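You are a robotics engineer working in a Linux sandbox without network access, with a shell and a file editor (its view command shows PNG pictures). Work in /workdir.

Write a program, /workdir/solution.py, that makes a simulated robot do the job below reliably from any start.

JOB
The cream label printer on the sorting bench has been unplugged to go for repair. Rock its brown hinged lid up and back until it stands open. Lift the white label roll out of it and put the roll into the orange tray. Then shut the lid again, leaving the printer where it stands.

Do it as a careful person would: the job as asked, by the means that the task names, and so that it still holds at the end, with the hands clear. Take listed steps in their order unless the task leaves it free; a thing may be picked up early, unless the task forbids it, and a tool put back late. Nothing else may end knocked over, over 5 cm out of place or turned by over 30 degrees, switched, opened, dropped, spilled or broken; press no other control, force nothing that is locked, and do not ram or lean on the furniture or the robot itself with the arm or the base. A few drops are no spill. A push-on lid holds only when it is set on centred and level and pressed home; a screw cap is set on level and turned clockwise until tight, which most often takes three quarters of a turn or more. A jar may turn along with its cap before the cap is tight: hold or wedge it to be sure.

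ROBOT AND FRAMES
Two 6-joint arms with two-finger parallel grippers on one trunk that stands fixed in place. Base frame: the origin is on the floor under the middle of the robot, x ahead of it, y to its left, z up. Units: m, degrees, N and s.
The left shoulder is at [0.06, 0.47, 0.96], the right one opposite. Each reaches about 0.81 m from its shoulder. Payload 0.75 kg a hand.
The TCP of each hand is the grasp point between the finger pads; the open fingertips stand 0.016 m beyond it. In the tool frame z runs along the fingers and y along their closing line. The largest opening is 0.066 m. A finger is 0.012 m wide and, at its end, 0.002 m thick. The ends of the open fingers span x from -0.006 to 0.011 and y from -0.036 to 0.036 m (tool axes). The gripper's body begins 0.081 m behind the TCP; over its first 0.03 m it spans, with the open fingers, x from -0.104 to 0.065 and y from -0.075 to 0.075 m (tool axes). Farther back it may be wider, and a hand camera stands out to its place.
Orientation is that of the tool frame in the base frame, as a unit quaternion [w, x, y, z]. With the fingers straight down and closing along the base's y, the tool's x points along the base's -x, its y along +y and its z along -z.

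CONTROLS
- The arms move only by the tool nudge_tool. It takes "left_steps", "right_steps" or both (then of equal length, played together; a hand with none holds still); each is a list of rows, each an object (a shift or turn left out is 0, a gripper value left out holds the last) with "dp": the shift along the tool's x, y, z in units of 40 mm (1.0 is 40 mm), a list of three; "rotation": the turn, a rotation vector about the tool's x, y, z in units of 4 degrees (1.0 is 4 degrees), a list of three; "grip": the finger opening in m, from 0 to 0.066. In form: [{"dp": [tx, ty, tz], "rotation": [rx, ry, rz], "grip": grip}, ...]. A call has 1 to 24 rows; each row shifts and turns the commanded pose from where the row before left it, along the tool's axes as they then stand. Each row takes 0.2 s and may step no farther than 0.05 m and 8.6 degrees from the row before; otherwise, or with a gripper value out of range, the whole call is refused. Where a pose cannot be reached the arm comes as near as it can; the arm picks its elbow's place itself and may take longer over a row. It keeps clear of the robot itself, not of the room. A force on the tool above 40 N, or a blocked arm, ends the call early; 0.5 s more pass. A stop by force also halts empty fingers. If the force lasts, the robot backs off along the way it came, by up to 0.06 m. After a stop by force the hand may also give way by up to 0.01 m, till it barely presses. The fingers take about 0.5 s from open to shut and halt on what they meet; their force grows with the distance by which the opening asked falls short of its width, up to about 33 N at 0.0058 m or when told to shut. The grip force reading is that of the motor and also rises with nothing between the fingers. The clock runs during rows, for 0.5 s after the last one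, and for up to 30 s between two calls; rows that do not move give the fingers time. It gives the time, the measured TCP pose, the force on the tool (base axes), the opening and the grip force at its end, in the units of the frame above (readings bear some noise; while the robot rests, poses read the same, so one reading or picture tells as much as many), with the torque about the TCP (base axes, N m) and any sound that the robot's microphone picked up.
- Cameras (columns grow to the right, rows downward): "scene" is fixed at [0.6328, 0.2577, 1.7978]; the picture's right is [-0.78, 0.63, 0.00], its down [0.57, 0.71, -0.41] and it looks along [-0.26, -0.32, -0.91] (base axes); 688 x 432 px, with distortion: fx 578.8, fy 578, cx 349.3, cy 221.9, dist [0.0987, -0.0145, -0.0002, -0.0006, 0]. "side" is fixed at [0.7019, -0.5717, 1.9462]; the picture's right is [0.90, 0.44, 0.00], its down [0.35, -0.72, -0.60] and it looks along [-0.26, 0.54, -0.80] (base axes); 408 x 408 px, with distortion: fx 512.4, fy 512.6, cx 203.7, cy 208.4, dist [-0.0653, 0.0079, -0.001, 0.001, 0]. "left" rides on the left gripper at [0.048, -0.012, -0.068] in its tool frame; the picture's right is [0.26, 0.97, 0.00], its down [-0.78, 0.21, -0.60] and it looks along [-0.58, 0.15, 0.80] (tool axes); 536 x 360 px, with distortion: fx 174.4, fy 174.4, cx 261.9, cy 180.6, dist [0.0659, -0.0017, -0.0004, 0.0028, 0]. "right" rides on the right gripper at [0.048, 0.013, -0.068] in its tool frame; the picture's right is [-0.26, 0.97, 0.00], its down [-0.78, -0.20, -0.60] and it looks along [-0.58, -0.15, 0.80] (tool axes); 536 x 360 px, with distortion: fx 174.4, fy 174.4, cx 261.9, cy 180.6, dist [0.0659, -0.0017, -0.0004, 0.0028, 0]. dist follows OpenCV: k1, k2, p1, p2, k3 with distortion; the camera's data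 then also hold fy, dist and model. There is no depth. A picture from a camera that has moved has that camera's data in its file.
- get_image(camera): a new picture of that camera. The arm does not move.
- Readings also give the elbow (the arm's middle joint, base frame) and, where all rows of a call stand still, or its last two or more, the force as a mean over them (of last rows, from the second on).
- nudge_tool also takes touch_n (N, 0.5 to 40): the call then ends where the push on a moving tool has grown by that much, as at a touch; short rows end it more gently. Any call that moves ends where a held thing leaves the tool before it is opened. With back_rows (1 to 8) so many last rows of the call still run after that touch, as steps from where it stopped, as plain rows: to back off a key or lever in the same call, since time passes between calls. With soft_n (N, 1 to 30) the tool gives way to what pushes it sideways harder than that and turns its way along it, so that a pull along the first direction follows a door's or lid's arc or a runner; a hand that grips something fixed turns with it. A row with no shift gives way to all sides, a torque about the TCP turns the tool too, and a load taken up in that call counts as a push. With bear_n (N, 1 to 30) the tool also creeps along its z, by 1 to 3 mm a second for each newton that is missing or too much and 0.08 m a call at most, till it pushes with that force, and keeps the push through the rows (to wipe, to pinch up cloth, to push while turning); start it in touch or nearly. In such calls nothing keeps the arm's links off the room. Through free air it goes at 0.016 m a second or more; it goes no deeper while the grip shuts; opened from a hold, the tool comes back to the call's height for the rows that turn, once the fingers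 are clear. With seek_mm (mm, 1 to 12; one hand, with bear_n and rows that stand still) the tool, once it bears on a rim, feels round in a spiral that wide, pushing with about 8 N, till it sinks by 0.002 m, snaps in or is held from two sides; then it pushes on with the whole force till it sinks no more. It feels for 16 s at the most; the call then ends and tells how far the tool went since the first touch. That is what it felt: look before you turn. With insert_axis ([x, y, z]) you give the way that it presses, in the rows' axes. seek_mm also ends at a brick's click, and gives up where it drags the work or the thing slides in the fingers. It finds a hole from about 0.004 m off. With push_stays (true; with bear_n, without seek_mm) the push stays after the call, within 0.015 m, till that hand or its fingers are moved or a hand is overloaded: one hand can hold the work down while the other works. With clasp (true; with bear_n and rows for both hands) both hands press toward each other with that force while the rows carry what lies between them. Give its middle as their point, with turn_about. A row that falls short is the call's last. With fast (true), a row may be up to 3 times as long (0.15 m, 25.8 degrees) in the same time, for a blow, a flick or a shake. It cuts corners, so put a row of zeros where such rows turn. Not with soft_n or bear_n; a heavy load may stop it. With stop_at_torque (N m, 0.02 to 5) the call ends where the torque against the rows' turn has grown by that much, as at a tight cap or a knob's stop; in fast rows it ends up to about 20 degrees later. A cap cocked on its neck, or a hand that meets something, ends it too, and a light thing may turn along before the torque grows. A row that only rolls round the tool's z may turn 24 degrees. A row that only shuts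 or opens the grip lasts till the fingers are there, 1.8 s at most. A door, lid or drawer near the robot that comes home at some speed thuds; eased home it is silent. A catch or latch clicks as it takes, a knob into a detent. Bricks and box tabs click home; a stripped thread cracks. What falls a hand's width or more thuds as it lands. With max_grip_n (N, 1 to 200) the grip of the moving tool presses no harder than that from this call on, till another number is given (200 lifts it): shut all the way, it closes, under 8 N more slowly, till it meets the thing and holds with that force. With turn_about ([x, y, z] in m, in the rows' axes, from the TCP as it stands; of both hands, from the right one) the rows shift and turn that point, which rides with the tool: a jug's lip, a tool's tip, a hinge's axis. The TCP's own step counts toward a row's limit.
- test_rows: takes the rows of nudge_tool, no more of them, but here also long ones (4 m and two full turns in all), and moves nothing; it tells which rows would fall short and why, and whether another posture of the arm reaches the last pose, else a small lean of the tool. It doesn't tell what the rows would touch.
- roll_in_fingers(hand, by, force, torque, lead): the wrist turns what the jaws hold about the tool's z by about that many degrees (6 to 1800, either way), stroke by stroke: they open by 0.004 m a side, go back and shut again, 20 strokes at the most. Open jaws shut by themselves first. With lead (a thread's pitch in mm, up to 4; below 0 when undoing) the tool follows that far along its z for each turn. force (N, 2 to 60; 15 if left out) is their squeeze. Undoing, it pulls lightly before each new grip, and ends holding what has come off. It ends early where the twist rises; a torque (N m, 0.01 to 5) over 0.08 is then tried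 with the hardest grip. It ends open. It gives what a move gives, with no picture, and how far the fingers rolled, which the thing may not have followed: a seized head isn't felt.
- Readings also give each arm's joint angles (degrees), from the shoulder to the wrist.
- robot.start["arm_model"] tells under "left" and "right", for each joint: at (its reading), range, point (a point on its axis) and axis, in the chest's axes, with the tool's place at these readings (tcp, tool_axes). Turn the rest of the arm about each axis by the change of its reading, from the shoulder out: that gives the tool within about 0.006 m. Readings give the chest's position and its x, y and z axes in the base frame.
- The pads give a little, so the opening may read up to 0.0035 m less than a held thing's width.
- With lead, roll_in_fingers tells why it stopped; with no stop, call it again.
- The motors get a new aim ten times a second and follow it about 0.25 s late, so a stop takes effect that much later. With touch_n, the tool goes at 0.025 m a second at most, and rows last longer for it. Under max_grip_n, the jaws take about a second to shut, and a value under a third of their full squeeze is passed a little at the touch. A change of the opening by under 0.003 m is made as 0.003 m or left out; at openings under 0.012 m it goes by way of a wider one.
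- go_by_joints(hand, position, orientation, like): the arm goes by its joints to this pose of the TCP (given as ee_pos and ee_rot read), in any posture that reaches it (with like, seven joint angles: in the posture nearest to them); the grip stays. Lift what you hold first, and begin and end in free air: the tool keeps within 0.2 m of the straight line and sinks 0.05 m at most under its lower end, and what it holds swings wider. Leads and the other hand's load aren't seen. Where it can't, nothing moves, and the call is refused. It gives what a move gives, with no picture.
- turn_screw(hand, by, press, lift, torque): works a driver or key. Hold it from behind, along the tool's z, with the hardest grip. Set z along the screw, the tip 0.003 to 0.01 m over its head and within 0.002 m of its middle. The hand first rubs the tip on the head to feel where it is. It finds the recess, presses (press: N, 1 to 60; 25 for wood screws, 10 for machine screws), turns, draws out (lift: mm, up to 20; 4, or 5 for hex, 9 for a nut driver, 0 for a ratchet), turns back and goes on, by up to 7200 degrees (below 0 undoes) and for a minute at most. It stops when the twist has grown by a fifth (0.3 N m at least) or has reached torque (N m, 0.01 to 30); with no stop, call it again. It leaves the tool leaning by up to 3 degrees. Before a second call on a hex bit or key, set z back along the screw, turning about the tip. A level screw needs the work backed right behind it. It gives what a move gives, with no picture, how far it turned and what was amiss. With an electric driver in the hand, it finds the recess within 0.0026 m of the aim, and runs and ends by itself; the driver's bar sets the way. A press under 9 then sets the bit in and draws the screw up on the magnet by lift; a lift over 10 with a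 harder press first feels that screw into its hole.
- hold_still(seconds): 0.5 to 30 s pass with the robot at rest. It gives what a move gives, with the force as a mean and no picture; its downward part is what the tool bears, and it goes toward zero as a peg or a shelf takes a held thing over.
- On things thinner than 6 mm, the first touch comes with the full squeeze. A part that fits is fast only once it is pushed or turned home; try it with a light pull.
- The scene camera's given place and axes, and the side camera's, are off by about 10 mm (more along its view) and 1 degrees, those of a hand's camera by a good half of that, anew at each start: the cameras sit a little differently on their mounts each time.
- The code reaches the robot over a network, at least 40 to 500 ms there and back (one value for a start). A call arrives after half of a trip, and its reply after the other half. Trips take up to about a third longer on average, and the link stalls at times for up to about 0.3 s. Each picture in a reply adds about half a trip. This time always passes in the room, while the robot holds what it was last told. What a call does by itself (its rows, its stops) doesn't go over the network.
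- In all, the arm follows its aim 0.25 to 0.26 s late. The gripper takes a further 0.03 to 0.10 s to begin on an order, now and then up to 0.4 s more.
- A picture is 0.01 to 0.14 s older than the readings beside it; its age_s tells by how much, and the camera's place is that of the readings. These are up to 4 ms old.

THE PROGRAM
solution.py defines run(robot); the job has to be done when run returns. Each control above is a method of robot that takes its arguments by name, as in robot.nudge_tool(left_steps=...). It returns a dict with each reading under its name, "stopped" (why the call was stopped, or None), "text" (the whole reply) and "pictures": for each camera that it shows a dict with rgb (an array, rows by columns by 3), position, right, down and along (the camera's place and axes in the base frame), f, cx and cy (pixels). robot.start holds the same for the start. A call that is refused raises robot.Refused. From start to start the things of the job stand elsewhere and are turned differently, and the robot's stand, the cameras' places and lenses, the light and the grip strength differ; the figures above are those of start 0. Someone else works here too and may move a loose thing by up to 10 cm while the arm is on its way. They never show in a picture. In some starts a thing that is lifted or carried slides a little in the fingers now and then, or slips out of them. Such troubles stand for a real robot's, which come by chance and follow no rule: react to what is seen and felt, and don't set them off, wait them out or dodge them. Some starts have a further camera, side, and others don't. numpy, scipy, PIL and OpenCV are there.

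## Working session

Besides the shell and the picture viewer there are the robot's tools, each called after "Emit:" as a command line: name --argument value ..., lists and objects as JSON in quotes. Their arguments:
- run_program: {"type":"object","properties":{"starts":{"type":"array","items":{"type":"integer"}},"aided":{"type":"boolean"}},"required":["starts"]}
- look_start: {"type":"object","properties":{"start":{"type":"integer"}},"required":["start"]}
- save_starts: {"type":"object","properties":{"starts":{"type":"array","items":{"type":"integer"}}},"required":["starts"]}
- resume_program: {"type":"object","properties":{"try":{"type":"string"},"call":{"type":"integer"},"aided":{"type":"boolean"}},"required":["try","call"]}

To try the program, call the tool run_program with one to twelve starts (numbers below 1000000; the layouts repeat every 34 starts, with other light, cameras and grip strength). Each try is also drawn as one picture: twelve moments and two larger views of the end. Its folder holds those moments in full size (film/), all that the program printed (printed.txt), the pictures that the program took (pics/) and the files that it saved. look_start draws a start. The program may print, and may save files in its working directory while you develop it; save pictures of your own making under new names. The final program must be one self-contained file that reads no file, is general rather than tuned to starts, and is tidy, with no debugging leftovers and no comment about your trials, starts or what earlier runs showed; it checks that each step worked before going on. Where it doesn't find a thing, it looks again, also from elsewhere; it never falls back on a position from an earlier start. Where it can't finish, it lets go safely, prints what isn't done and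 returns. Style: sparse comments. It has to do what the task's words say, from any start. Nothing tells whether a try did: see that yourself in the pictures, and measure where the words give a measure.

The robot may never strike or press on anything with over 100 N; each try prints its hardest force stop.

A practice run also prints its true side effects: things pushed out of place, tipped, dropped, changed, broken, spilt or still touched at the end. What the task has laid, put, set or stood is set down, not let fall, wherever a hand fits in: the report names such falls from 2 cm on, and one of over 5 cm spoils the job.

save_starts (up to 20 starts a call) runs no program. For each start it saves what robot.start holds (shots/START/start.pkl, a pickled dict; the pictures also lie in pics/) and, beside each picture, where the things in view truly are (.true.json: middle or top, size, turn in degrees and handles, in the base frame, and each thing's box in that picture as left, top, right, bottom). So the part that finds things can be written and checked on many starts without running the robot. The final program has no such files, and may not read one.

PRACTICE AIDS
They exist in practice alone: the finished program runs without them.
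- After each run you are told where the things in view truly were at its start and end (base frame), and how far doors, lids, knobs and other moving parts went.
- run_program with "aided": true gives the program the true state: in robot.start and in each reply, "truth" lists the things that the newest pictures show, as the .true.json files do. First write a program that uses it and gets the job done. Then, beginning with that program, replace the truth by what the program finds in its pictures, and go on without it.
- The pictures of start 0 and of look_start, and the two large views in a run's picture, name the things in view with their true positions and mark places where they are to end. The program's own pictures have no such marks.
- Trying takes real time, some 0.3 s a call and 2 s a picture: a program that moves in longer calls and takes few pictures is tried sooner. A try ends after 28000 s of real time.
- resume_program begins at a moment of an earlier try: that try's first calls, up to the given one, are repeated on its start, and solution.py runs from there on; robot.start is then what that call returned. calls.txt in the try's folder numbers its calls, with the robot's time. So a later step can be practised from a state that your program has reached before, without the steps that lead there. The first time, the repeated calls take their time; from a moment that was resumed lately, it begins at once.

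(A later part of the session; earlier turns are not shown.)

```bash
cd /workdir && cat src/e_job.py
```

```text
# ---------------------------------------------------------------- the job

LEVEL_HAND = aim(X, -Z)
UNDER_TAB = [-38, 0, 12]
PLACING_DIPS = np.array([25, 32, 40, 50, 60, 72, 85, 100]) * DEG
CARRY_GAP = 14 * MM
CARRY_HEIGHT = 40 * MM


def rest_pose(arm):
    return arm.shoulder + [0.24, 0, 0.21], aim(-Z, -X)


def hand_axes(angles):
    """The hand's orientation, camera underneath, for its azimuth, bank and dip."""
    return turn(angles[0] * Z) @ turn(angles[1] * X) @ turn(angles[2] * Y) @ LEVEL_HAND


def hand_angles(axes):
    return Rotation.from_matrix(axes @ LEVEL_HAND.T).as_euler('ZXY')


def holding(load, stance):
    """The hand's pose for a stance: the place of the roll's middle, then the hand's azimuth, bank and dip."""
    axes = hand_axes(stance[3:])
    return stance[:3] - axes @ load, axes


def stance_of(arm):
    tip, axes = arm.pose
    return np.r_[tip + axes @ arm.load, hand_angles(axes)]


def lifted(arm, load, stance, height):
    """Holding the roll higher than in a stance, with the dip lessened as far as reaching it takes."""
    for less in np.linspace(0, 3 * max(height, 0), 7):
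        pose = holding(load, stance + [0, 0, height, 0, 0, -less])
        if arm.slack(pose) > 20 * MM:
            break
    return pose


def back_from(pose, distance):
    return pose[0] - distance * pose[1][:, 2], pose[1]


class Job:
    def __init__(self, robot):
        self.robot, self.scene = robot, Scene(robot)
        self.belief, self.arms = self.scene.belief, self.scene.arms
        self.taken_from = None

    def other(self, arm):
        return self.arms[HANDS[arm.hand == 'left']]

    def holder(self):
        return next((arm for arm in self.arms.values() if arm.load is not None), None)

    # Getting about

    def travel(self, arm, *poses, untwist=False):
        """Goes round the things to the first pose, in the posture that suits the later ones or the least twisted."""
        def raised(q):
            tip, axes = arm.forward(q)
            rise = max(BENCH + 0.3 - tip[2], 0)
            return arm.inverse((tip + rise * (Z + 0.5 * unit(arm.shoulder - tip) * [1, 1, 0]), axes), q)

        def is_clear(route):
            path = np.vstack([np.linspace(a, b, 12) for a, b in zip([arm.posture] + route, route)])
            gaps = [self.scene.clearance(arm, q) for q in path]
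            return min(gaps) > min(0.04, 0.7 * gaps[0], 0.7 * gaps[-1])

        for _ in range(3):
            goal, rest = arm.best_posture(poses), arm.best_posture([rest_pose(arm)])
            if untwist:
                goal = min(arm.postures(poses[0]), key=lambda q: abs(q[3]) + abs(q[5]))
            up, over = raised(arm.posture), raised(goal)
            routes = [goal], [up, goal], [over, goal], [up, over, goal], [up, rest, over, goal]
            route = next(filter(is_clear, routes), None)
            if route and all(arm.swing(q) for q in route):
                return
        raise Setback(f'the {arm.hand} arm found no free way')

    def back_off(self, arm):
        if arm.load is None and self.scene.clearance(arm, arm.posture) < 0.06:
            tip, axes = arm.pose
            arm.move((tip + 0.08 * unit(0.3 * Z - axes[:, 2]), axes))

    def park(self, arm):
        if np.linalg.norm(arm.pose[0] - rest_pose(arm)[0]) > 0.05:
            self.travel(arm, rest_pose(arm))

    def park_both(self):
        for arm in self.arms.values():
            self.park(arm)

    # Looking

    def watch(self, arm, thing):
        """Looks from the hand at a thing that ought to be where it was."""
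        before = self.belief[thing][:2]
        if not self.scene.look(arm.hand, thing):
            raise Setback(f'lost sight of the {thing}')
        if np.linalg.norm(self.belief[thing][:2] - before) > 0.025:
            raise Setback(f'the {thing} has moved')

    def find(self, thing):
        """Seeks a thing near its last place, then all over the bench; first with the fixed cameras, then the hands'."""
        for earlier_looks in range(3):
            if any([self.scene.look(camera, thing) for camera in self.scene.cameras]):
                return
            self.park_both()
            if earlier_looks:
                self.scene.lose(thing)
        for point in grid([0.5], [0.1, -0.1, 0.3, -0.3], [BENCH + 0.1]):
            arm = self.view(point)
            if arm and self.scene.look(arm.hand, thing):
                return
        raise Setback(f'the {thing} was not found')

    def view(self, point):
        """Brings a hand's camera to bear on a point from a new place well above the things; gives that arm, or None."""
        options = []
        for arm in self.arms.values():
            outward = point - arm.shoulder
            for azimuth, dip in grid(bearing(outward) + span(40 * DEG, 20 * DEG), [55 * DEG, 70 * DEG]):
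                pose = holding(np.array([45, 0, 160]) * MM, np.r_[point, azimuth, 0, dip])
                merit = self.ease(arm, [pose])
                eye = back_from(pose, 0.08)[0]
                if merit > 0 and np.linalg.norm(eye - back_from(arm.pose, 0.08)[0]) > 0.05:
                    sight = self.scene.distance(np.linspace(eye, point + 0.02 * Z, 20)).min()
                    gap = self.scene.clearance(arm, arm.postures(pose)[0], WIDE_OPEN)
                    merit += min(sight, 0.02) + min(gap, 0.05) - 0.02 * np.linalg.norm(outward)
                    options.append((merit, arm, pose))
        if not options:
            return None
        _, arm, pose = max(options, key=lambda option: option[0])
        self.park(self.other(arm))
        arm.set_grip(WIDE_OPEN)
        self.travel(arm, pose)
        return arm

    def survey(self):
        for camera in self.scene.cameras:
            pic = self.scene.first_pictures[camera] = Picture(camera, self.robot.start['pictures'][camera])
            for thing in ('printer', 'tray'):
                self.scene.locate(pic, thing)

    def face_printer(self):
        """Brings the nearer hand in front of the printer and looks at it; gives that arm."""
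        scene = self.scene
        for azimuth in (15, 30, 0, 15):
            if 'printer' not in scene.found:
                self.find('printer')
            arm = min(self.arms.values(), key=lambda a: np.linalg.norm(a.shoulder - scene.printer[:3]))
            self.park(self.other(arm))
            arm.set_grip(WIDE_OPEN)
            before, yaw = scene.printer, scene.printer[3] - arm.side * azimuth * DEG
            tip = before[:3] - 0.15 * heading(yaw, 0) + 0.115 * Z
            self.travel(arm, arm.within_reach(tip, heading(yaw, 50 * DEG), -Z), untwist=True)
            if not scene.look(arm.hand, 'printer'):
                self.find('printer')
            elif np.linalg.norm(scene.printer[:2] - before[:2]) < 0.04:
                return arm
        raise Setback('got no clear view of the printer')

    # The lid

    def tab_pose(self, arm, point, angle=0.0):
        """The fingers one above the other, with their tips at a point (mm) that rides with the lid."""
        printer = self.scene.printer
        dip = np.interp(angle / DEG, [0, 30, 95], [15, 12, 27]) * DEG
        tip = place(on_lid(np.array(point) * MM, angle), printer)
        return arm.within_reach(tip, heading(printer[3] - 4 * DEG * arm.side, dip), -arm.side * Y)

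    def open_lid(self):
        scene, arm = self.scene, self.face_printer()
        if scene.lid > LID_OPEN - 7 * DEG:
            return
        angle = max(scene.lid, 0)
        arm.set_grip(0)
        way = [self.tab_pose(arm, [-38, 0, 26], a) for a in np.linspace(angle, LID_OPEN, 4)]
        self.travel(arm, back_from(self.tab_pose(arm, [-38, 0, 30], angle), 0.1), *way)
        for back, tolerance in ((0.06, 6), (0.025, 3), (0, 3)):
            self.watch(arm, 'printer')
            arm.settle(back_from(self.tab_pose(arm, UNDER_TAB, angle), back), [6, tolerance, 4])
        self.watch(arm, 'printer')
        if np.linalg.norm(arm.pose[0] - self.tab_pose(arm, UNDER_TAB, angle)[0]) > 10 * MM:
            raise Setback('the fingers did not get under the tab')
        if scene.lid < 6 * DEG:
            # Spreading the fingers between the body and the tab frees the catch without tipping the printer.
            arm.send([arm.command] * 8, grip=np.linspace(5, 40, 8) * MM)
            self.belief.set('lid', 10 * DEG, [6 * DEG])
            self.watch(arm, 'printer')
            arm.set_grip(0)
            if scene.lid < 4 * DEG:
                raise Setback('the catch did not give')
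        lead = 0
        for _ in range(6):
            arc = np.linspace(scene.lid, min(scene.lid + 30 * DEG, LID_OPEN) + lead, 8)
            arm.move(*[self.tab_pose(arm, [-39, 0, 26], a) for a in arc[1:]], loaded=True)
            self.belief.set('lid', min(arc[-1], LID_OPEN), [6 * DEG])
            self.watch(arm, 'printer')
            if scene.lid > LID_OPEN - 2.5 * DEG:
                break
            lead = np.clip(arc[-1] - scene.lid, 0, 10 * DEG)
        tip, axes = arm.pose
        arm.move((tip + [-0.008, 0, 0.012], axes), back_from((tip, axes), 0.1))
        self.belief.loosen('lid', 2 * DEG)
        self.watch(arm, 'printer')
        if scene.lid < LID_OPEN - 7 * DEG:
            raise Setback('the lid does not stand open')

    def hook_pose(self, arm, angle, above, aside=48):
        """Shut fingers that reach in from the side over the lid's top, so many mm from the plane of its rim."""
        printer, share = self.scene.printer, np.clip(angle / LID_OPEN, 0, 1)
        tip = place(on_lid(np.array([-15, aside * arm.side, above]) * MM, angle), printer)
        along = heading(printer[3] - arm.side * (65 + 15 * share) * DEG, (40 - 35 * share) * DEG)
        return arm.within_reach(tip, along, -turn(printer[3] * Z) @ turn(angle * Y) @ Z)

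    def shut_lid(self):
        scene, arm = self.scene, self.face_printer()
        angle = scene.lid
        arm.set_grip(0)
        way = [self.hook_pose(arm, a, 50) for a in np.linspace(angle, 0, 4)]
        self.travel(arm, self.hook_pose(arm, angle, 72, 125), *way)
        for aside in (85, 48):
            self.watch(arm, 'printer')
            arm.settle(self.hook_pose(arm, angle, 72, aside), [7, 12, 7])
        self.watch(arm, 'printer')
        while angle > 0:
            arc = np.linspace(angle, max(angle - 25 * DEG, 0), 7)
            arm.move(*[self.hook_pose(arm, a, 48) for a in arc[1:]], loaded=True)
            angle = arc[-1]
            self.belief.set('lid', angle + 3 * DEG, [6 * DEG])
            if scene.look(arm.hand, 'printer') and scene.lid > angle + 20 * DEG:
                raise Setback('the lid did not follow')
        for depth in range(38, -40, -9):
            if scene.lid < 0.5 * DEG and depth < 38:
                break
            arm.move(self.hook_pose(arm, 0, depth), step=6 * MM, loaded=True)
            self.belief.set('lid', DEG, [2 * DEG])
            self.watch(arm, 'printer')
        arm.move(self.hook_pose(arm, 0, 70), self.hook_pose(arm, 0, 100, 110))
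        self.belief.set('lid', DEG, [3 * DEG])
        self.watch(arm, 'printer')
        if scene.lid > DEG:
            raise Setback('the lid has not caught')

    # Taking the roll

    def ease(self, arm, poses):
        """Merit of the open hand's way through some poses, by reach, room and wrist; negative if it can't go there."""
        slack = min(map(arm.slack, poses))
        if slack < 6 * MM:
            return -1
        path = arm.trace(poses, arm.best_posture(poses))
        bend = min(min(abs(q[4]), arm.leeway(q)) for q in path)
        gap = min(self.scene.clearance(arm, q, WIDE_OPEN) for q in path) if bend > 8 * DEG else 0
        return min(gap, 20 * MM) + 0.4 * min(slack, 40 * MM) + 0.04 * min(bend, 25 * DEG) if gap > 2 * MM else -1

    def ease_of_taking(self, arm, load, stance):
        return self.ease(arm, [back_from(holding(load, stance), back) for back in (0, 0.04, 0.1)])

    def grasp(self, arm, thing, load, roll, axes):
        """Slides the open fingers round the roll, by sight, and shuts them; roll() tells its pose as last seen."""
        planned = roll_axes(roll())[:, 1]

        def target(back=0.0):
            turned = turn(np.cross(planned, roll_axes(roll())[:, 1])) @ axes
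            return back_from((roll()[:3] - turned @ load, turned), back)

        for back, across in ((0.085, 5), (0.055, 2), (0.035, 1.3)):
            arm.settle(target(back), [4, across, 4])
            self.watch(arm, thing)
        for _ in range(4):
            if arm.near(target(0.035), [5, 1.6, 6]):
                break
            arm.settle(target(0.035), [4, 1.3, 4], 2)
            self.watch(arm, thing)
        arm.move(target(), step=7 * MM)
        self.watch(arm, thing)
        if not arm.settle(target(), [4, 3.5, 4], 2) and not arm.near(target(), [7, 5, 8]):
            raise Setback('the fingers did not get round the roll')
        arm.set_grip(0)
        if abs(arm.width - 2 * ROLL_RADIUS) > 5 * MM:
            arm.set_grip(WIDE_OPEN)
            raise Setback('the fingers did not get the roll')
        tip, axes = arm.pose
        arm.load, arm.load_axes = (roll()[:3] - tip) @ axes * [1, 0, 1], axes.T @ roll_axes(roll())
        self.taken_from = stance_of(arm)

    def take_from_printer(self):
        """Gives the arm that has gripped the roll, or None if the roll doesn't lie in its well."""
        scene = self.scene

        def roll():
            well = self.belief['well']
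            return np.r_[place(well[:3], scene.printer), scene.printer[3] + well[3], 0]

        self.belief.set('well', ROLL_IN_WELL, [5 * MM, 2.5 * MM, 1.5 * MM, 2 * DEG])
        try:
            arm = self.face_printer()
            if not scene.well_is_full(scene.snap(arm.hand)):
                return None
            for short, dip in ((9, 37), (12, 34), (15, 31)):
                load = np.array([8, 0, short]) * MM
                pose = holding(load, np.r_[roll(), dip * DEG])
                if arm.slack(pose) > 18 * MM:
                    break
            self.grasp(arm, 'printer', load, roll, pose[1])
        finally:
            self.belief.forget('well')
        return arm

    def grips(self):
        """Ways to grip the loose roll, by its ends or across, as (merit, load, stance)."""
        roll = self.belief['roll']
        frame = roll_axes(roll)
        axis = frame[:, 1]
        across = [frame @ turn(angle * DEG * Y) @ X for angle in range(0, 360, 10 if abs(axis[2]) > 0.1 else 180)]
        for k, closing in enumerate([axis, -axis] + across):
            by_ends, bank = k < 2, np.arcsin(closing[2])
            if abs(bank) >= 45 * DEG:
                continue
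            for dip, rise in grid(range(20, 121, 10), [0, 10, 18]):
                angles = np.array([np.arctan2(-closing[0], closing[1]), bank, dip * DEG])
                up = Z - axis[2] * axis if by_ends else np.tanh(3 * axis[2]) * axis
                load = ((7 if by_ends else -7) * Z - rise * up @ hand_axes(angles)) * MM
                merit = 0.03 * by_ends - 0.0002 * abs(dip - 50) - 0.00004 * rise ** 2 - 0.01 * abs(bank)
                yield merit, load, np.r_[roll[:3], angles]

    def pick_up(self):
        """Grips the roll wherever it lies; gives the arm that has it."""
        scene, options = self.scene, []
        for arm in self.arms.values():
            far = max(np.linalg.norm(scene.tray[:3] - arm.shoulder) - 0.72, 0)
            for merit, load, stance in self.grips():
                ease = self.ease_of_taking(arm, load, stance)
                if ease > 0:
                    options.append((ease + merit - 0.1 * far, arm, load, holding(load, stance)))
        try:
            if not options:
                raise Setback('the roll lies where no hand can take it')
            _, arm, load, pose = max(options, key=lambda option: option[0])
            debug('pick', arm.hand, len(options), load * 1e3, hand_angles(pose[1]) / DEG, 'gap %.1f' % (1e3 * scene.clearance(arm, arm.postures(pose)[0], WIDE_OPEN)))
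            self.park(self.other(arm))
            arm.set_grip(WIDE_OPEN)
            self.travel(arm, back_from(pose, 0.12), pose)
            self.belief.loosen('roll', [3 * MM, 3 * MM, 0, 5 * DEG, 0])
            self.grasp(arm, 'roll', load, lambda: self.belief['roll'], pose[1])
        finally:
            scene.found.discard('roll')
        return arm

    def seek_roll(self, point):
        """Looks for the roll near a point; it has to be seen in the same place from two sides."""
        scene, arm = self.scene, self.view(point)
        options = scene.roll_options(scene.snap(arm.hand), point, 0.13) if arm else []
        arm = self.view(options[0][1][:3]) if options else None
        if not arm:
            return False
        pic = scene.snap(arm.hand)
        return scene.adopt_roll(pic, scene.judge_roll(pic, [option[1:] for option in options[:8]]))

    def find_roll(self):
        """Looks from a hand at the places that the fixed cameras suggest, then at the rest of the bench."""
        scene, options = self.scene, []
        self.park_both()
        for camera in scene.cameras:
            pic = scene.snap(camera)
            scene.locate(pic, 'printer')
            scene.locate(pic, 'tray')
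            options += scene.roll_options(pic, np.array([0.6, 0, BENCH]), 0.55)
        places = [pose[:3] for _, pose, _ in sorted(options, key=lambda option: -option[0])]
        places += [scene.printer[:3]] + list(grid([0.42, 0.62], [0.1, -0.1, 0.3, -0.3], [BENCH + ROLL_RADIUS]))
        for k, point in enumerate(places):
            if all(np.linalg.norm(point - earlier) > 0.05 for earlier in places[:k]) and self.seek_roll(point):
                return
        raise Setback('the roll was not found')

    def get_roll(self):
        """Gives the arm that has the roll, or None if the roll lies in the tray."""
        arm = self.holder()
        if arm is None and 'roll' not in self.scene.found:
            arm = self.take_from_printer()
            if arm is None:
                self.find_roll()
        return arm or (None if self.scene.roll_in_tray() else self.pick_up())

    # Placing the roll

    def ease_of_placing(self, arm, stance):
        """Like ease; the roll has to come down on its side or on end, or nearly so."""
        tilt = np.arcsin(min(abs(hand_axes(stance[3:])[2] @ arm.load_axes[:, 1]), 1))
        lean = min(tilt, np.pi / 2 - tilt)
        if lean > 24 * DEG:
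            return -1
        return self.ease(arm, [lifted(arm, arm.load, stance, height) for height in (0, 0.04, 0.08)]) * (1 - 1.5 * lean)

    def way_to(self, arm, goal):
        """Poses that take the roll from over its place to over a stance, no higher than clears the things between."""
        start = stance_of(arm)
        count = int(np.linalg.norm((goal - start) * [1, 1, 0, 0.15, 0.15, 0.15]) / (11 * MM)) + 2
        way = np.linspace(start, goal, count)
        levels = np.full(count, goal[2] + CARRY_HEIGHT)

        def pose(k):
            return lifted(arm, arm.load, way[k], levels[k] - way[k, 2])

        for k in range(count):
            for _ in range(20):
                lack = CARRY_GAP - self.scene.clearance(arm, arm.postures(pose(k))[0])
                if lack < MM:
                    break
                levels[k] += max(lack, 3 * MM)
        levels = (levels - 12 * MM * np.abs(np.arange(count) - np.arange(count)[:, None])).max(1)
        return [pose(k) for k in range(count)]

    def best_stance(self, arm, options):
        """Of (merit, stance) options, the best to which the roll can be carried directly, or else the best."""
        stances = [stance for _, stance in sorted(options, key=lambda option: -option[0])]
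        return next((stance for stance in stances[:25] if arm.can_follow(self.way_to(arm, stance))), stances[0])

    def stance_in_tray(self, arm, least_slack):
        """The best stance for setting the roll into the tray; None if the arm has none."""
        tray, options = self.scene.tray, []
        for azimuth, dip in grid(bearing(tray[:3] - arm.shoulder) + span(60 * DEG, 15 * DEG), PLACING_DIPS):
            room = TRAY_INSIDE - np.abs(place(ROLL, np.array([0, 0, 0, azimuth - tray[3]]))[:, :2]).max(0)
            spots = []
            for spot in grid([-1, -0.5, 0, 0.5, 1], [-1, 0, 1]) * (room - 10 * MM):
                stance = np.r_[place(np.r_[spot, TRAY_FLOOR + ROLL_RADIUS], tray), azimuth, 0, dip]
                ease = arm.slack(holding(arm.load, stance)) > least_slack and self.ease_of_placing(arm, stance)
                if ease > 0:
                    margin = min(*(room - np.abs(spot)), 25 * MM)
                    spots.append((ease + 0.5 * margin - 0.002 * (abs(azimuth) + dip), stance))
            options += sorted(spots, key=lambda option: -option[0])[:1]
        return self.best_stance(arm, options) if options else None

    def stance_on_bench(self, arm):
        """A stance on the bare bench, best one that the other hand can take the roll from; else the roll's last."""
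        scene, options = self.scene, []
        spots = grid(np.arange(-0.17, -0.04, 0.02), span(0.26, 0.02), [ROLL_RADIUS - PRINTER_HEIGHT])
        spots = place(spots, scene.printer)
        far = np.max([np.linalg.norm(spots - a.shoulder, axis=1) for a in self.arms.values()], 0)
        room = scene.room(spots)
        order = np.argsort(np.maximum(far, 0.66) - 2 * np.minimum(room, 0.065) - 0.15 * spots[:, 0])
        for k, centre in enumerate(spots[order][room[order] > 0.05]):
            if options and k > 5:
                break
            for azimuth in -arm.side * np.arange(0, 106, 15) * DEG:
                stances = [np.r_[centre, azimuth, 0, dip] for dip in PLACING_DIPS]
                merits = [self.ease_of_placing(arm, stance) for stance in stances]
                if max(merits) > 0:
                    opposite = [np.r_[centre, azimuth + np.pi, 0, dip] for dip in PLACING_DIPS[2::2]]
                    taking = max(self.ease_of_taking(self.other(arm), 7 * MM * Z, stance) for stance in opposite)
                    options.append((max(merits) + taking + 0.01 * abs(np.sin(azimuth)), stances[np.argmax(merits)]))
        return self.best_stance(arm, options) if options else self.taken_from

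    def carry(self, arm, goal):
        poses = self.way_to(arm, goal)
        debug('carry', np.array([(t + a @ arm.load)[2] - BENCH - 0.03 for t, a in poses[::2]]) * 1e3, min(map(arm.leeway, arm.trace(poses, arm.posture))) / DEG, np.abs(np.diff(arm.trace(poses, arm.posture), axis=0)).max() / DEG, min(map(arm.slack, poses)))
        direct = arm.can_follow(poses)
        arm.move(poses[0], step=8 * MM)
        arm.settle(poses[0], 6, 2)
        if not direct:
            self.travel(arm, poses[-1], holding(arm.load, goal))
        elif not arm.move(*poses[1:], step=20 * MM):
            raise Setback('the arm was stopped while it carried the roll')

    def set_down(self, arm, stance):
        """Lowers the roll till it rests, lets go and looks at it from above."""
        def over(height):
            return lifted(arm, load, stance, height)

        load = arm.load
        arm.move(over(0.008), step=5 * MM, loaded=True)
        for depth in (1, 6, 12, 18):
            if arm.pose[0][2] < over(0)[0][2] + (3 + depth / 2) * MM:
                break
            arm.move(over(-depth * MM), step=3 * MM, loaded=True)
        shift = arm.pose[0] - over(0)[0]
        arm.move(arm.pose, loaded=True)
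        arm.load = None
        arm.set_grip(WIDE_OPEN)
        arm.move(*[(tip + shift, axes) for tip, axes in map(over, (0.02, 0.045))], step=6 * MM, loaded=True)
        self.travel(arm, holding(np.array([25, 0, 110]) * MM, np.r_[stance[:5], max(stance[5], 45 * DEG)]))
        pic = self.scene.snap(arm.hand)
        if not self.scene.adopt_roll(pic, self.scene.roll_options(pic, stance, 0.06)):
            raise Setback('the roll was not seen where it was set down')

    def put_on_bench(self, arm):
        stance = self.stance_on_bench(arm)
        debug('bench', stance[:3] * 1e3, stance[3:] / DEG)
        self.carry(arm, stance)
        self.set_down(arm, stance)

    def sees_tray(self, arm):
        return any(self.scene.look(camera, 'tray') for camera in [arm.hand] + self.scene.cameras)

    def check_tray(self, arm, stance):
        """Looks at the tray from over a stance; if it is hidden there, from the way back."""
        if self.sees_tray(arm):
            return
        for share in (0.35, 0.7, 1):
            self.carry(arm, stance + share * (self.taken_from - stance))
            if self.sees_tray(arm):
                return self.carry(arm, stance)
        self.put_on_bench(arm)
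        self.find('tray')
        raise Setback('lost sight of the tray')

    def put_into_tray(self, arm, stance):
        scene, planned = self.scene, self.scene.tray
        debug('tray', stance[:3] * 1e3, stance[3:] / DEG)
        self.carry(arm, stance)
        for _ in range(3):
            self.check_tray(arm, stance)
            change = scene.tray - planned
            if np.linalg.norm(change[:2]) > 0.025 or abs(change[3]) > 6 * DEG:
                raise Setback('the tray has moved')
            goal = stance + np.r_[change[:3], 0, 0, 0]
            over = lifted(arm, arm.load, goal, CARRY_HEIGHT - 5 * MM)
            if np.linalg.norm((arm.pose[0] - over[0]) * [1, 1, 0.4]) < 5 * MM:
                break
            arm.move(over)
        self.set_down(arm, goal)
        if not self.sees_tray(arm) or not scene.roll_in_tray():
            raise Setback('the roll was not seen in the tray')

    def move_roll(self):
        scene = self.scene
        if 'tray' not in scene.found:
            self.find('tray')
        for least_slack in (20 * MM, 10 * MM, 10 * MM):
            arm = self.get_roll()
            if arm is None:
                return
            for camera in scene.cameras:
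                scene.look(camera, 'tray')
            stance = self.stance_in_tray(arm, least_slack)
            if stance is not None:
                return self.put_into_tray(arm, stance)
            self.put_on_bench(arm)
        raise Unfinished('the tray is out of reach')

    # The whole

    def attempt(self, step, tries):
        """Repeats a step till it has worked; gives None, or what kept it from working."""
        for _ in range(tries):
            try:
                step()
                return None
            except Unfinished as trouble:
                return str(trouble)
            except (Setback, self.robot.Refused, QhullError, np.linalg.LinAlgError) as trouble:
                reason = str(trouble)
                debug('setback', repr(trouble))
                for arm in self.arms.values():
                    self.back_off(arm)
        return reason

    def withdraw(self):
        """Sets down what is held and clears the hands away."""
        if self.holder():
            self.put_on_bench(self.holder())
        self.park_both()

    def run(self):
        self.survey()
        steps = [('open the lid', self.open_lid, 5), ('put the roll into the tray', self.move_roll, 10),
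                 ('shut the lid', self.shut_lid, 5)]
        for k, (_, step, tries) in enumerate(steps):
            trouble = self.attempt(step, tries)
            if trouble is not None:
                print(f'Not done: {"; ".join(name for name, _, _ in steps[k:])} ({trouble})')
                break
        trouble = self.attempt(self.withdraw, 3)
        if trouble is not None:
            print(f'Not done: clear the hands away ({trouble})')


def run(robot):
    Job(robot).run()
```

```bash
cd /workdir && cat dev/wrap.py && sh dev/build.sh && cat src/c_arm.py
```

```text
# ======== development wrapper
import pickle, time, traceback
np.set_printoptions(precision=1, suppress=True, linewidth=200)
LOG, PICS, TRUTH, STATES = [], [], {}, []
def say(*a): print(*a, file=open('say.txt', 'a'))
_pi = Picture.__init__
def _init(self, camera, data):
    _pi(self, camera, data); self.n = len(PICS); PICS.append((camera, data))
Picture.__init__ = _init
def tr():
    out = ''
    if 'printer lid' in TRUTH: out += ' T:%.1f %s' % (TRUTH['printer lid']['now'], np.array(TRUTH['printer lid']['pivot']) * 1e3 - [72, 0, 3])
    if TRUTH.get('label printer', {}).get('tilt'): out += ' tilt %s' % TRUTH['label printer'].get('tilt')
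    if 'lost property tray' in TRUTH: out += ' tray %s' % (np.array(TRUTH['lost property tray']['centre'][:2]) * 1e3)
    if 'label roll' in TRUTH: out += ' roll %s' % (np.array(TRUTH['label roll']['centre']) * 1e3)
    return out
def debug(kind, *a):
    if kind == 'fit':
        pic, thing, solids, blockers, support, surprise, x = a
        LOG.append(dict(n=pic.n, thing=thing, solids=solids, blockers=blockers, support=support, surprise=surprise, x=x))
    elif kind == 'state':
        S, pic, centre, reach = a
        import copy
        STATES.append(copy.deepcopy(dict(n=pic.n, centre=centre, reach=reach, belief=vars(S.belief), found=S.found, first={c: p.n for c, p in S.first_pictures.items()},
            arms={h: {k: v for k, v in vars(m).items() if k not in ('robot', 'belief', 'reply')} for h, m in S.arms.items()}, truth=TRUTH.get('label roll'))))
    elif kind in ('located', 'lost'):
        S, pic, thing = a[:3]
        fits = [f for f in LOG if f['n'] == pic.n and f['thing'] == thing]
        f = max(fits, key=lambda f: sum(g for g, _ in f['support'].values())) if fits else dict(support={}, surprise=0)
        b = S.belief[thing]
        say(' ', kind[:4], pic.n, pic.camera, thing, 'WIDE' if a[3:] and a[3] == 0.14 else 'CLOSEUP' if a[4:] and a[4] else '', np.r_[b[:3] * 1e3, b[3:] / DEG], 'lid %.1f' % (S.lid / DEG) if thing == 'printer' else '',
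            np.r_[S.belief['well'][:3] * 1e3, S.belief['well'][3] / DEG] if 'well' in S.belief and thing == 'printer' else '',
            ' '.join(f'{str(k)[0]}{g}/{t}' for k, (g, t) in f['support'].items() if k in ('body', 'lid', 'tab', 'roll', 'tray')), 's%.0f' % f['surprise'],
            relative(S.arms[pic.camera].pose[0], b) * 1e3 if pic.camera in HANDS else '', tr())
    else:
        say('#', kind, *a)
_locate = Scene.locate
def locate(self, pic, thing):
    debug('state', self, pic, thing, None)
    return _locate(self, pic, thing)
Scene.locate = locate
class Spy:
    def __init__(self, robot): self._r = robot; self.start = robot.start; self.Refused = robot.Refused; self.n = 0; self.job = None
    def __getattr__(self, name):
        def call(**k):
            try: r = getattr(self._r, name)(**k)
            except self.Refused as e:
                say('REFUSED', name, e); raise
            self.n += 1
            if r.get('truth'):
                TRUTH.clear(); TRUTH.update({t['name']: t for t in r['truth']})
            if name != 'get_image':
                hand = k.get('hand') or ('left' if 'left_steps' in k else 'right')
                notes = [l.strip()[:110] for l in r['text'].split('\n') if any(w in l for w in ('reach', 'sound', 'heard', 'click', 'thud'))]
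                say(self.n, name[:5], hand[0], len(k.get(hand + '_steps', [])), 't%.1f' % r['clock'], np.array(r[hand + '_ee_pos']) * 1e3, 'F', np.array(r[hand + '_wrist_force']), 'w%.1f' % (r[hand + '_grip_width'] * 1e3), 'g%.0f' % r[hand + '_grasp_force'], r['stopped'] or '', *notes, ('|'.join(l for l in r['text'].split('\n') if ':' not in l[:22])[:300] if r['stopped'] else ''))
            return r
        return call
_run = run
def run(robot):
    t0 = time.process_time()
    try:
        _run(Spy(robot))
    except Exception:
        say(traceback.format_exc()); print(traceback.format_exc()[-600:])
    finally:
        say('cpu', time.process_time() - t0)
        pickle.dump((LOG, PICS), open('log.pkl', 'wb')); pickle.dump(STATES, open('states.pkl', 'wb'))


# ---------------------------------------------------------------- arms

class Arm:
    """One arm. Its angles are: azimuth, upper arm from upright, elbow bend, forearm twist, wrist pitch, wrist roll."""

    FRICTION = np.array([0.2, 1.05, 0.35, 0.2, 0.3, 0.3]) * DEG
    PLAY = np.array([0.3, 0.4, 0.5, 1.2, 0.8, 1.2]) * DEG

    def __init__(self, robot, hand, belief):
        self.robot, self.hand, self.belief = robot, hand, belief
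        start = robot.start
        model = start['arm_model'][hand]
        self.joints = [i for i, axis in enumerate(model['axis']) if np.linalg.norm(axis) > 0.5]
        _, shoulder, elbow, _, wrist, _ = np.array(model['point'])[self.joints]
        self.shoulder = start['chest position'] + shoulder @ start['chest axes']
        links = np.diff([shoulder, elbow, wrist, model['tcp']], axis=0)
        self.upper, self.fore, self.palm = np.linalg.norm(links, axis=1)
        self.side = np.sign(self.shoulder[1])
        crank = np.arccos(unit(elbow - shoulder)[2]) - model['at'][self.joints[1]] * DEG
        self.signs = np.array([-self.side, 1, 1, -self.side, 1, -self.side])
        self.offsets = np.array([0, -crank, crank, 0, 0, 0])
        self.limits = np.sort((np.array(model['range'])[self.joints].T * DEG - self.offsets) * self.signs, 0)
        self.sag = np.array([0, 1.3, 0.35, 0, 0.2, 0]) * DEG
        self.drag = np.zeros(6)
        self.load, self.load_axes = None, np.eye(3)
        self.read(start)
        self.command = self.forward(self.angles - self.sag)
        self.seen_at = self.angles
        tcp, axes = self.tcp(self.forward(self.angles))
        pic = Picture(hand, start['pictures'][hand])
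        self.stated_mount = self.mount = (axes.T @ (pic.position - tcp), axes.T @ pic.axes)
        self.calibrate_camera(pic)
        belief.set(hand, 0, np.array([1, 0.7, 0.9, 2.5, 1.2, 2.5]) * DEG)

    @staticmethod
    def tcp(pose):
        return pose[0] - pose[1] @ TIP, pose[1]

    def links(self, q):
        swing = turn(q[0] * Z)
        elbow = self.shoulder + self.upper * swing @ turn(q[1] * Y)[:, 2]
        forearm = swing @ turn((q[1] + q[2]) * Y)
        return elbow, elbow + self.fore * forearm[:, 2], forearm @ turn(q[3] * Z) @ turn(q[4] * Y) @ turn(q[5] * Z)

    def forward(self, q):
        _, wrist, axes = self.links(q)
        return wrist + axes @ (TIP + self.palm * Z), axes

    def slack(self, pose):
        """How much farther the arm could stretch."""
        return self.upper + self.fore - np.linalg.norm(pose[0] - pose[1] @ (TIP + self.palm * Z) - self.shoulder)

    def postures(self, pose):
        w = pose[0] - pose[1] @ (TIP + self.palm * Z) - self.shoulder
        d = min(np.linalg.norm(w), self.upper + self.fore - 1e-6)
        azimuth, lean = bearing(w), np.arctan2(np.hypot(w[0], w[1]), w[2])
        upper = lean - np.arccos((self.upper ** 2 + d * d - self.fore ** 2) / (2 * self.upper * d))
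        fore = lean + np.arccos((self.fore ** 2 + d * d - self.upper ** 2) / (2 * self.fore * d))
        m = (turn(azimuth * Z) @ turn(fore * Y)).T @ pose[1]
        pitch = np.arccos(np.clip(m[2, 2], -1, 1))
        return [np.array([azimuth, upper, fore - upper, np.arctan2(k * m[1, 2], k * m[0, 2]), k * pitch,
                          np.arctan2(k * m[2, 1], -k * m[2, 0])]) for k in (1, -1)]

    def inverse(self, pose, near):
        options = [q + 2 * np.pi * np.round((near - q) / (2 * np.pi)) for q in self.postures(pose)]
        return min(options, key=lambda q: np.abs(q - near).sum())

    def leeway(self, q):
        return min((q - self.limits[0]).min(), (self.limits[1] - q).min())

    def trace(self, poses, q):
        """The angles along a list of poses, beginning near q."""
        path = []
        for pose in poses:
            q = self.inverse(pose, q)
            path.append(q)
        return path

    def can_follow(self, poses):
        """Whether the arm gets through poses that lie close together without a joint's end or a flip of the wrist."""
        path = self.trace(poses, self.posture)
        return min(map(self.leeway, path)) > 4 * DEG and np.abs(np.diff(path, axis=0)).max() < 12 * DEG

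    def best_posture(self, poses):
        """The first pose's angles for the wrist posture that stays farthest from the joints' ends along the poses."""
        def merit(q):
            flips = self.load is not None and q[4] * self.angles[4] < 0
            leeway = min(map(self.leeway, self.trace(poses, q)))
            return min(leeway, 30 * DEG) - 0.03 * np.abs(q - self.angles).sum() - 0.15 * flips
        return max(self.postures(poses[0]), key=merit)

    def within_reach(self, tip, along, camera_side):
        """The pose asked for, with the fingers turned away from the shoulder as far as reaching it takes."""
        outward = unit(tip - self.shoulder)
        slack = np.clip(0.4 * self.slack((tip, aim(outward, camera_side))), 4 * MM, 25 * MM)
        for share in np.linspace(0, 1, 41):
            pose = tip, aim(unit(along + share * (outward - along)), camera_side)
            if self.slack(pose) >= slack:
                return pose
        raise Setback('the printer is out of reach')

    def held_roll(self, scale=1.0):
        """The roll as it lies in the fingers, from their tips in the tool's axes."""
        return scale * ROLL @ self.load_axes.T + self.load

    def spheres(self, q, width, loaded=False):
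        elbow, wrist, axes = self.links(q)
        hand = hand_spheres(width)
        if loaded:
            hand = np.vstack([hand, np.c_[self.held_roll(), np.zeros(len(ROLL))][::2]])
        points = np.vstack([hand[:, :3] @ axes.T + self.forward(q)[0], np.linspace(elbow, wrist, 7)])
        return points, np.r_[hand[:, 3], np.full(7, 35 * MM)]

    def solids(self):
        """Convex solids that cover the arm as it stands."""
        elbow, wrist, axes = self.links(self.posture)
        tcp, cube = self.tcp(self.pose)[0], box(*[[-45, 45]] * 3, 20)
        parts = [np.vstack(p) for p in zip(fingers(self.width, FINGER), fingers(self.width, FINGER_ROOT))]
        parts += [box([-104, 68], [-45, 45], [-135, -60]), box([-35, 35], [-80, 80], [-200, -55])]
        limbs = [np.vstack([cube + a, cube + b]) for a, b in ((self.shoulder, elbow), (elbow, wrist))]
        return [v @ axes.T + tcp for v in parts] + limbs

    @property
    def posture(self):
        return self.angles + self.belief[self.hand]

    @property
    def pose(self):
        return self.forward(self.posture)

    def read(self, reply):
        w, x, y, z = reply[self.hand + '_ee_rot']
        axes = Rotation.from_quat([x, y, z, w]).as_matrix()
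        rough = (np.array(reply[self.hand + '_joint angles'])[self.joints] * DEG - self.offsets) * self.signs
        self.angles = self.inverse((reply[self.hand + '_ee_pos'] + axes @ TIP, axes), rough)
        self.width = reply[self.hand + '_grip_width']
        self.reply = reply

    def read_picture(self, pic):
        axes = pic.axes @ self.stated_mount[1].T
        self.angles = self.inverse((pic.position + axes @ (TIP - self.stated_mount[0]), axes), self.angles)
        moved = np.abs(self.angles - self.seen_at).sum()
        self.belief.loosen(self.hand, self.PLAY * min(1.0, 0.25 + moved))
        self.seen_at = self.angles

    def camera(self, error):
        tcp, axes = self.tcp(self.forward(self.angles + error))
        return tcp + axes @ self.mount[0], axes @ self.mount[1]

    def in_camera(self, points):
        return (points - self.mount[0]) @ self.mount[1]

    def calibrate_camera(self, pic):
        """Finds where the hand's camera really sits, from the outlines of the open fingers."""
        origin, axes = self.stated_mount

        def model(x):
            eye, view = origin + axes @ x[3:], axes @ turn(x[:3])
            return {k: (v - eye) @ view for k, v in enumerate(fingers(self.width, FINGER))}

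        def sampler(solids):
            samples = outline_samples(pic, solids)
            return {k: tuple(a[(s[0] < 4) | (s[1] < 4)] for a in s) for k, s in samples.items()}

        solids = model(np.zeros(6))
        samples = sampler(solids)
        normal = outline_normals(pic, solids, samples)[2][::3]
        shifts = grid(span(14, 1), span(14, 1), span(20, 2)) * MM
        uv = pic.project(outline_points(solids, samples)[::3] - shifts[:, None])
        light = np.clip(pic.lab[..., 0], 10, 50)
        contrast = (light[pic.pixels(uv + 3 * normal)] - light[pic.pixels(uv - 3 * normal)]).mean(1)
        cov = np.diag(np.square([0.4 * DEG] * 3 + [4 * MM, 4 * MM, 7 * MM]))
        first = np.r_[0, 0, 0, shifts[contrast.argmax()]]
        x, _, support = fit_outlines(pic, model, first, np.zeros(6), cov, TIGHT_FIT, sampler)
        if all(supported(support, [k], 30, 0.5) for k in (0, 1)):
            self.mount = origin + axes @ x[3:], axes @ turn(x[:3])

    def send(self, targets, grip=None):
        """Plays commanded poses as rows; tells whether all of them ran."""
        rows = []
        for target in targets:
            a, b = self.tcp(self.command), self.tcp(target)
            rotation = turn_between(a[1], b[1])
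            count = int(max(np.linalg.norm(b[0] - a[0]) / 0.045, np.linalg.norm(rotation) / (8 * DEG))) + 1
            for k in range(count):
                shift = between(a, b, k / count)[1].T @ (b[0] - a[0]) / count
                rows.append({'dp': (shift / 0.04).tolist(), 'rotation': (rotation / count / (4 * DEG)).tolist()})
            self.command = target
        if grip is not None:
            rows = [dict(row, grip=float(g)) for row, g in zip(rows, np.broadcast_to(grip, len(rows)))]
        for k in range(0, len(rows), 24):
            self.read(self.robot.nudge_tool(**{self.hand + '_steps': rows[k:k + 24]}))
            if self.reply['stopped'] or 'out of reach' in self.reply['text']:
                self.recover_command()
                return False
        return True

    def recover_command(self):
        lag = 0 if 'commanded pose is now the measured' in self.reply['text'] else self.sag - self.FRICTION * self.drag
        self.command = self.forward(self.angles - lag)

    def follow(self, postures, loaded=False):
        """Goes through postures that lie close together, allowing for the joints' sag and friction."""
        start = last = self.angles
        targets = []
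        for q in postures - self.belief[self.hand]:
            self.drag = np.clip(self.drag + (q - last) / (0.15 * DEG), -1, 1)
            targets.append(self.forward(q - self.sag + self.FRICTION * self.drag))
            last = q
        done = self.send(targets)
        if done and not loaded and abs(last[4]) > 12 * DEG:
            self.sag += np.clip(0.4 * (self.angles - last), -0.4 * DEG, 0.4 * DEG) * (np.abs(last - start) > 0.1 * DEG)
        self.check_load()
        return done

    def move(self, *poses, step=12 * MM, loaded=False):
        """Goes in straight lines through the poses; loaded tells that the hand pushes on something."""
        path, here = [], self.pose
        for pose in poses:
            length = np.linalg.norm(pose[0] - here[0]) + 0.15 * np.linalg.norm(turn_between(here[1], pose[1]))
            count = int(length / step) + 1
            path += [between(here, pose, (k + 1) / count) for k in range(count)]
            here = pose
        return self.follow(self.trace(path, self.posture), loaded)

    def settle(self, pose, tolerance, tries=4):
        """Moves till the fingertips are within a tolerance (mm, along the tool's axes) of the pose."""
        for _ in range(tries):
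            if self.near(pose, tolerance):
                break
            self.move(pose)
        return self.near(pose, tolerance)

    def near(self, pose, tolerance):
        tip, axes = self.pose
        return (np.all(np.abs((tip - pose[0]) @ axes) < np.multiply(tolerance, MM))
                and np.linalg.norm(turn_between(axes, pose[1])) < 3 * DEG)

    def set_grip(self, width):
        if abs(width - self.width) > 0.5 * MM:
            self.send([self.command] * 3, grip=width)

    def check_load(self):
        if self.load is not None and self.reply['stopped']:
            self.set_grip(0)
        if self.load is not None and self.width < 0.05:
            self.load = None
            raise Setback('the roll is not in the fingers')

    def swing(self, q):
        """Turns all joints evenly to a posture; tells whether it got there."""
        if self.load is None:
            try:
                return self.go_by_joints(q - self.belief[self.hand])
            except self.robot.Refused:
                pass
        count = int(np.max(np.abs(q - self.posture) / np.array([2, 2, 2.5, 6, 4, 6]) / DEG)) + 2
        self.follow(np.linspace(self.posture, q, count)[1:])
        return np.linalg.norm(self.pose[0] - self.forward(q)[0]) < 0.03 and np.abs(self.posture - q).max() < 30 * DEG

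    def go_by_joints(self, angles):
        drag = np.clip((angles - self.angles) / DEG, -1, 1)
        target = np.clip(angles - self.sag + self.FRICTION * drag, self.limits[0] + DEG, self.limits[1] - DEG)
        tcp, axes = self.tcp(self.forward(target))
        like = np.zeros(7)
        like[self.joints] = (target * self.signs + self.offsets) / DEG
        self.read(self.robot.go_by_joints(hand=self.hand, position=tcp.tolist(), like=like.tolist(),
                                          orientation=np.roll(Rotation.from_matrix(axes).as_quat(), 1).tolist()))
        self.drag, self.command = drag, self.forward(target)
        if self.reply['stopped']:
            self.recover_command()
        return not self.reply['stopped']
```

Emit:
run_program --starts '[2024,2025,2026,2030]' --aided true

```text
start 2024: the program ran to its end; ended at 148 s after 81 calls; force stops 0; side effects: none; picture: runs/029_start2024/film.png
truly, at the start (base frame, m): printer lid middle [0.562, 0.02, 0.981], turned to -0.0 degrees (shut 0.0, open 95.0); lost property tray middle [0.46, 0.322, 0.875], turned 163.0 degrees; printer switch middle [0.483, 0.065, 0.954], turned to -0.0 degrees (shut 0.0, open 18.0); label dial middle [0.462, 0.053, 0.901], turned to 0.0 degrees (shut 0.0, open 180.0); print button middle [0.484, -0.025, 0.954], slid to -0.0 (shut 0.0, open 0.004); label printer middle [0.508, 0.02, 0.905], turned -90.0 degrees
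truly, at the end (base frame, m): printer lid middle [0.562, 0.02, 0.981], turned to -0.0 degrees (shut 0.0, open 95.0); label roll middle [0.446, 0.326, 0.894], turned -95.0 degrees; lost property tray middle [0.46, 0.322, 0.875], turned 163.0 degrees
truly, parts that move: printer lid turns from 0 (shut) to 95 (open) degrees: -0 at the start, -0 to 95 on the way, -0 at the end; printer switch turns from 0 (shut) to 18 (open) degrees: -0 at the start, -0 to -0 on the way, -0 at the end; label dial turns from 0 (shut) to 180 (open) degrees: 0 at the start, 0 to 0 on the way, 0 at the end; print button slides from 0 (shut) to 4 (open) mm: -0 at the start, -0 to -0 on the way, -0 at the end; peg jaw turns from 0 (shut) to 14 (open) degrees: -0 at the start, -0 to -0 on the way, -0 at the end; peg jaw turns from 0 (shut) to 14 (open) degrees: -0 at the start, -0 to -0 on the way, -0 at the end; tester button slides from 0 (shut) to 4 (open) mm: -0 at the start, -0 to -0 on the way, -0 at the end; peg jaw turns from 0 (shut) to 14 (open) degrees: -0 at the start, -0 to -0 on the way, -0 at the end

start 2025: the program ran to its end; ended at 125 s after 76 calls; force stops 0; side effects: none; picture: runs/029_start2025/film.png
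truly, at the start (base frame, m): printer lid middle [0.562, -0.08, 0.981], turned to -0.0 degrees (shut 0.0, open 95.0); lost property tray middle [0.432, 0.231, 0.875], turned 36.0 degrees; print button middle [0.484, -0.125, 0.954], slid to -0.0 (shut 0.0, open 0.004); printer switch middle [0.483, -0.035, 0.954], turned to -0.0 degrees (shut 0.0, open 18.0); label dial middle [0.462, -0.047, 0.901], turned to 0.0 degrees (shut 0.0, open 180.0); label printer middle [0.508, -0.08, 0.905], turned -90.0 degrees
truly, at the end (base frame, m): printer lid middle [0.562, -0.08, 0.981], turned to -0.0 degrees (shut 0.0, open 95.0); label roll middle [0.405, 0.193, 0.893], turned -44.0 degrees; lost property tray middle [0.432, 0.231, 0.875], turned 36.0 degrees
truly, parts that move: printer lid turns from 0 (shut) to 95 (open) degrees: -0 at the start, -0 to 95 on the way, -0 at the end; print button slides from 0 (shut) to 4 (open) mm: -0 at the start, -0 to -0 on the way, -0 at the end; printer switch turns from 0 (shut) to 18 (open) degrees: -0 at the start, -0 to -0 on the way, -0 at the end; label dial turns from 0 (shut) to 180 (open) degrees: 0 at the start, 0 to 0 on the way, 0 at the end; peg jaw turns from 0 (shut) to 14 (open) degrees: -0 at the start, -0 to -0 on the way, -0 at the end; peg jaw turns from 0 (shut) to 14 (open) degrees: -0 at the start, -0 to -0 on the way, -0 at the end; peg jaw turns from 0 (shut) to 14 (open) degrees: -0 at the start, -0 to -0 on the way, -0 at the end; peg jaw turns from 0 (shut) to 14 (open) degrees: -0 at the start, -0 to -0 on the way, -0 at the end

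start 2026: the program ran to its end; ended at 117 s after 75 calls; force stops 0; side effects: none; picture: runs/029_start2026/film.png
truly, at the start (base frame, m): printer lid middle [0.562, 0.02, 0.981], turned to -0.0 degrees (shut 0.0, open 95.0); lost property tray middle [0.428, 0.248, 0.875], turned -72.0 degrees; printer switch middle [0.483, 0.065, 0.954], turned to -0.0 degrees (shut 0.0, open 18.0); label dial middle [0.462, 0.053, 0.901], turned to 0.0 degrees (shut 0.0, open 180.0); print button middle [0.484, -0.025, 0.954], slid to -0.0 (shut 0.0, open 0.004); label printer middle [0.508, 0.02, 0.905], turned -90.0 degrees
truly, at the end (base frame, m): printer lid middle [0.563, 0.02, 0.981], turned to -0.0 degrees (shut 0.0, open 95.0); label roll middle [0.436, 0.248, 0.894], turned -77.0 degrees; lost property tray middle [0.428, 0.248, 0.875], turned -72.0 degrees
truly, parts that move: printer lid turns from 0 (shut) to 95 (open) degrees: -0 at the start, -0 to 95 on the way, -0 at the end; printer switch turns from 0 (shut) to 18 (open) degrees: -0 at the start, -0 to -0 on the way, -0 at the end; label dial turns from 0 (shut) to 180 (open) degrees: 0 at the start, 0 to 0 on the way, 0 at the end; print button slides from 0 (shut) to 4 (open) mm: -0 at the start, -0 to -0 on the way, -0 at the end; peg jaw turns from 0 (shut) to 14 (open) degrees: -0 at the start, -0 to -0 on the way, -0 at the end; tester button slides from 0 (shut) to 4 (open) mm: -0 at the start, -0 to -0 on the way, -0 at the end; peg jaw turns from 0 (shut) to 14 (open) degrees: -0 at the start, -0 to -0 on the way, -0 at the end; peg jaw turns from 0 (shut) to 14 (open) degrees: -0 at the start, -0 to -0 on the way, -0 at the end

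start 2030: the program ran to its end; ended at 116 s after 74 calls; force stops 0; side effects: none; picture: runs/029_start2030/film.png
truly, at the start (base frame, m): printer lid middle [0.562, -0.18, 0.981], turned to -0.0 degrees (shut 0.0, open 95.0); lost property tray middle [0.437, 0.126, 0.875], turned 96.0 degrees; print button middle [0.484, -0.225, 0.954], slid to -0.0 (shut 0.0, open 0.004); printer switch middle [0.483, -0.135, 0.954], turned to -0.0 degrees (shut 0.0, open 18.0); label dial middle [0.462, -0.147, 0.901], turned to 0.0 degrees (shut 0.0, open 180.0); label printer middle [0.508, -0.18, 0.905], turned -90.0 degrees
truly, at the end (base frame, m): printer lid middle [0.562, -0.18, 0.981], turned to -0.0 degrees (shut 0.0, open 95.0); label roll middle [0.444, 0.115, 0.893], turned -18.0 degrees; lost property tray middle [0.437, 0.126, 0.875], turned 96.0 degrees; print button middle [0.484, -0.225, 0.954], slid to -0.0 (shut 0.0, open 0.004)
truly, parts that move: printer lid turns from 0 (shut) to 95 (open) degrees: -0 at the start, -0 to 95 on the way, -0 at the end; print button slides from 0 (shut) to 4 (open) mm: -0 at the start, -0 to -0 on the way, -0 at the end; printer switch turns from 0 (shut) to 18 (open) degrees: -0 at the start, -0 to -0 on the way, -0 at the end; label dial turns from 0 (shut) to 180 (open) degrees: 0 at the start, 0 to 0 on the way, 0 at the end; peg jaw turns from 0 (shut) to 14 (open) degrees: -0 at the start, -0 to -0 on the way, -0 at the end; peg jaw turns from 0 (shut) to 14 (open) degrees: -0 at the start, -0 to -0 on the way, -0 at the end; peg jaw turns from 0 (shut) to 14 (open) degrees: -0 at the start, -0 to -0 on the way, -0 at the end; peg jaw turns from 0 (shut) to 14 (open) degrees: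 -0 at the start, -0 to -0 on the way, -0 at the end
```

```bash
cd /workdir && cat > dev/probe.py <<'EOF'
def run(robot):
    print(robot.start['text'][:1500])
    print('stopped', robot.start.get('stopped'))
    for t in robot.start.get('truth') or []:
        if t['name'] in ('label roll', 'label printer', 'printer lid'):
            print(t)
    for c in ('scene', 'side', 'right', 'left'):
        r = robot.get_image(camera=c)
        for t in r.get('truth') or []:
            if t['name'] in ('label roll', 'label printer'):
                print(c, {k: t[k] for k in t if k in ('name', 'centre', 'tilt', 'turn', 'yaw')})
EOF
cp dev/probe.py solution.py; cat runs/028_start2025/calls.txt | sed -n 33,46p
```

```text
33 58.5 s get_image
34 61.2 s nudge_tool
35 61.3 s get_image
36 63.7 s nudge_tool
37 63.8 s get_image
38 64.1 s get_image
39 66.4 s nudge_tool
40 67.2 s nudge_tool
41 72.7 s nudge_tool
42 76.2 s nudge_tool
43 76.3 s get_image
44 78.8 s nudge_tool
45 80.2 s nudge_tool
46 81.1 s nudge_tool
```

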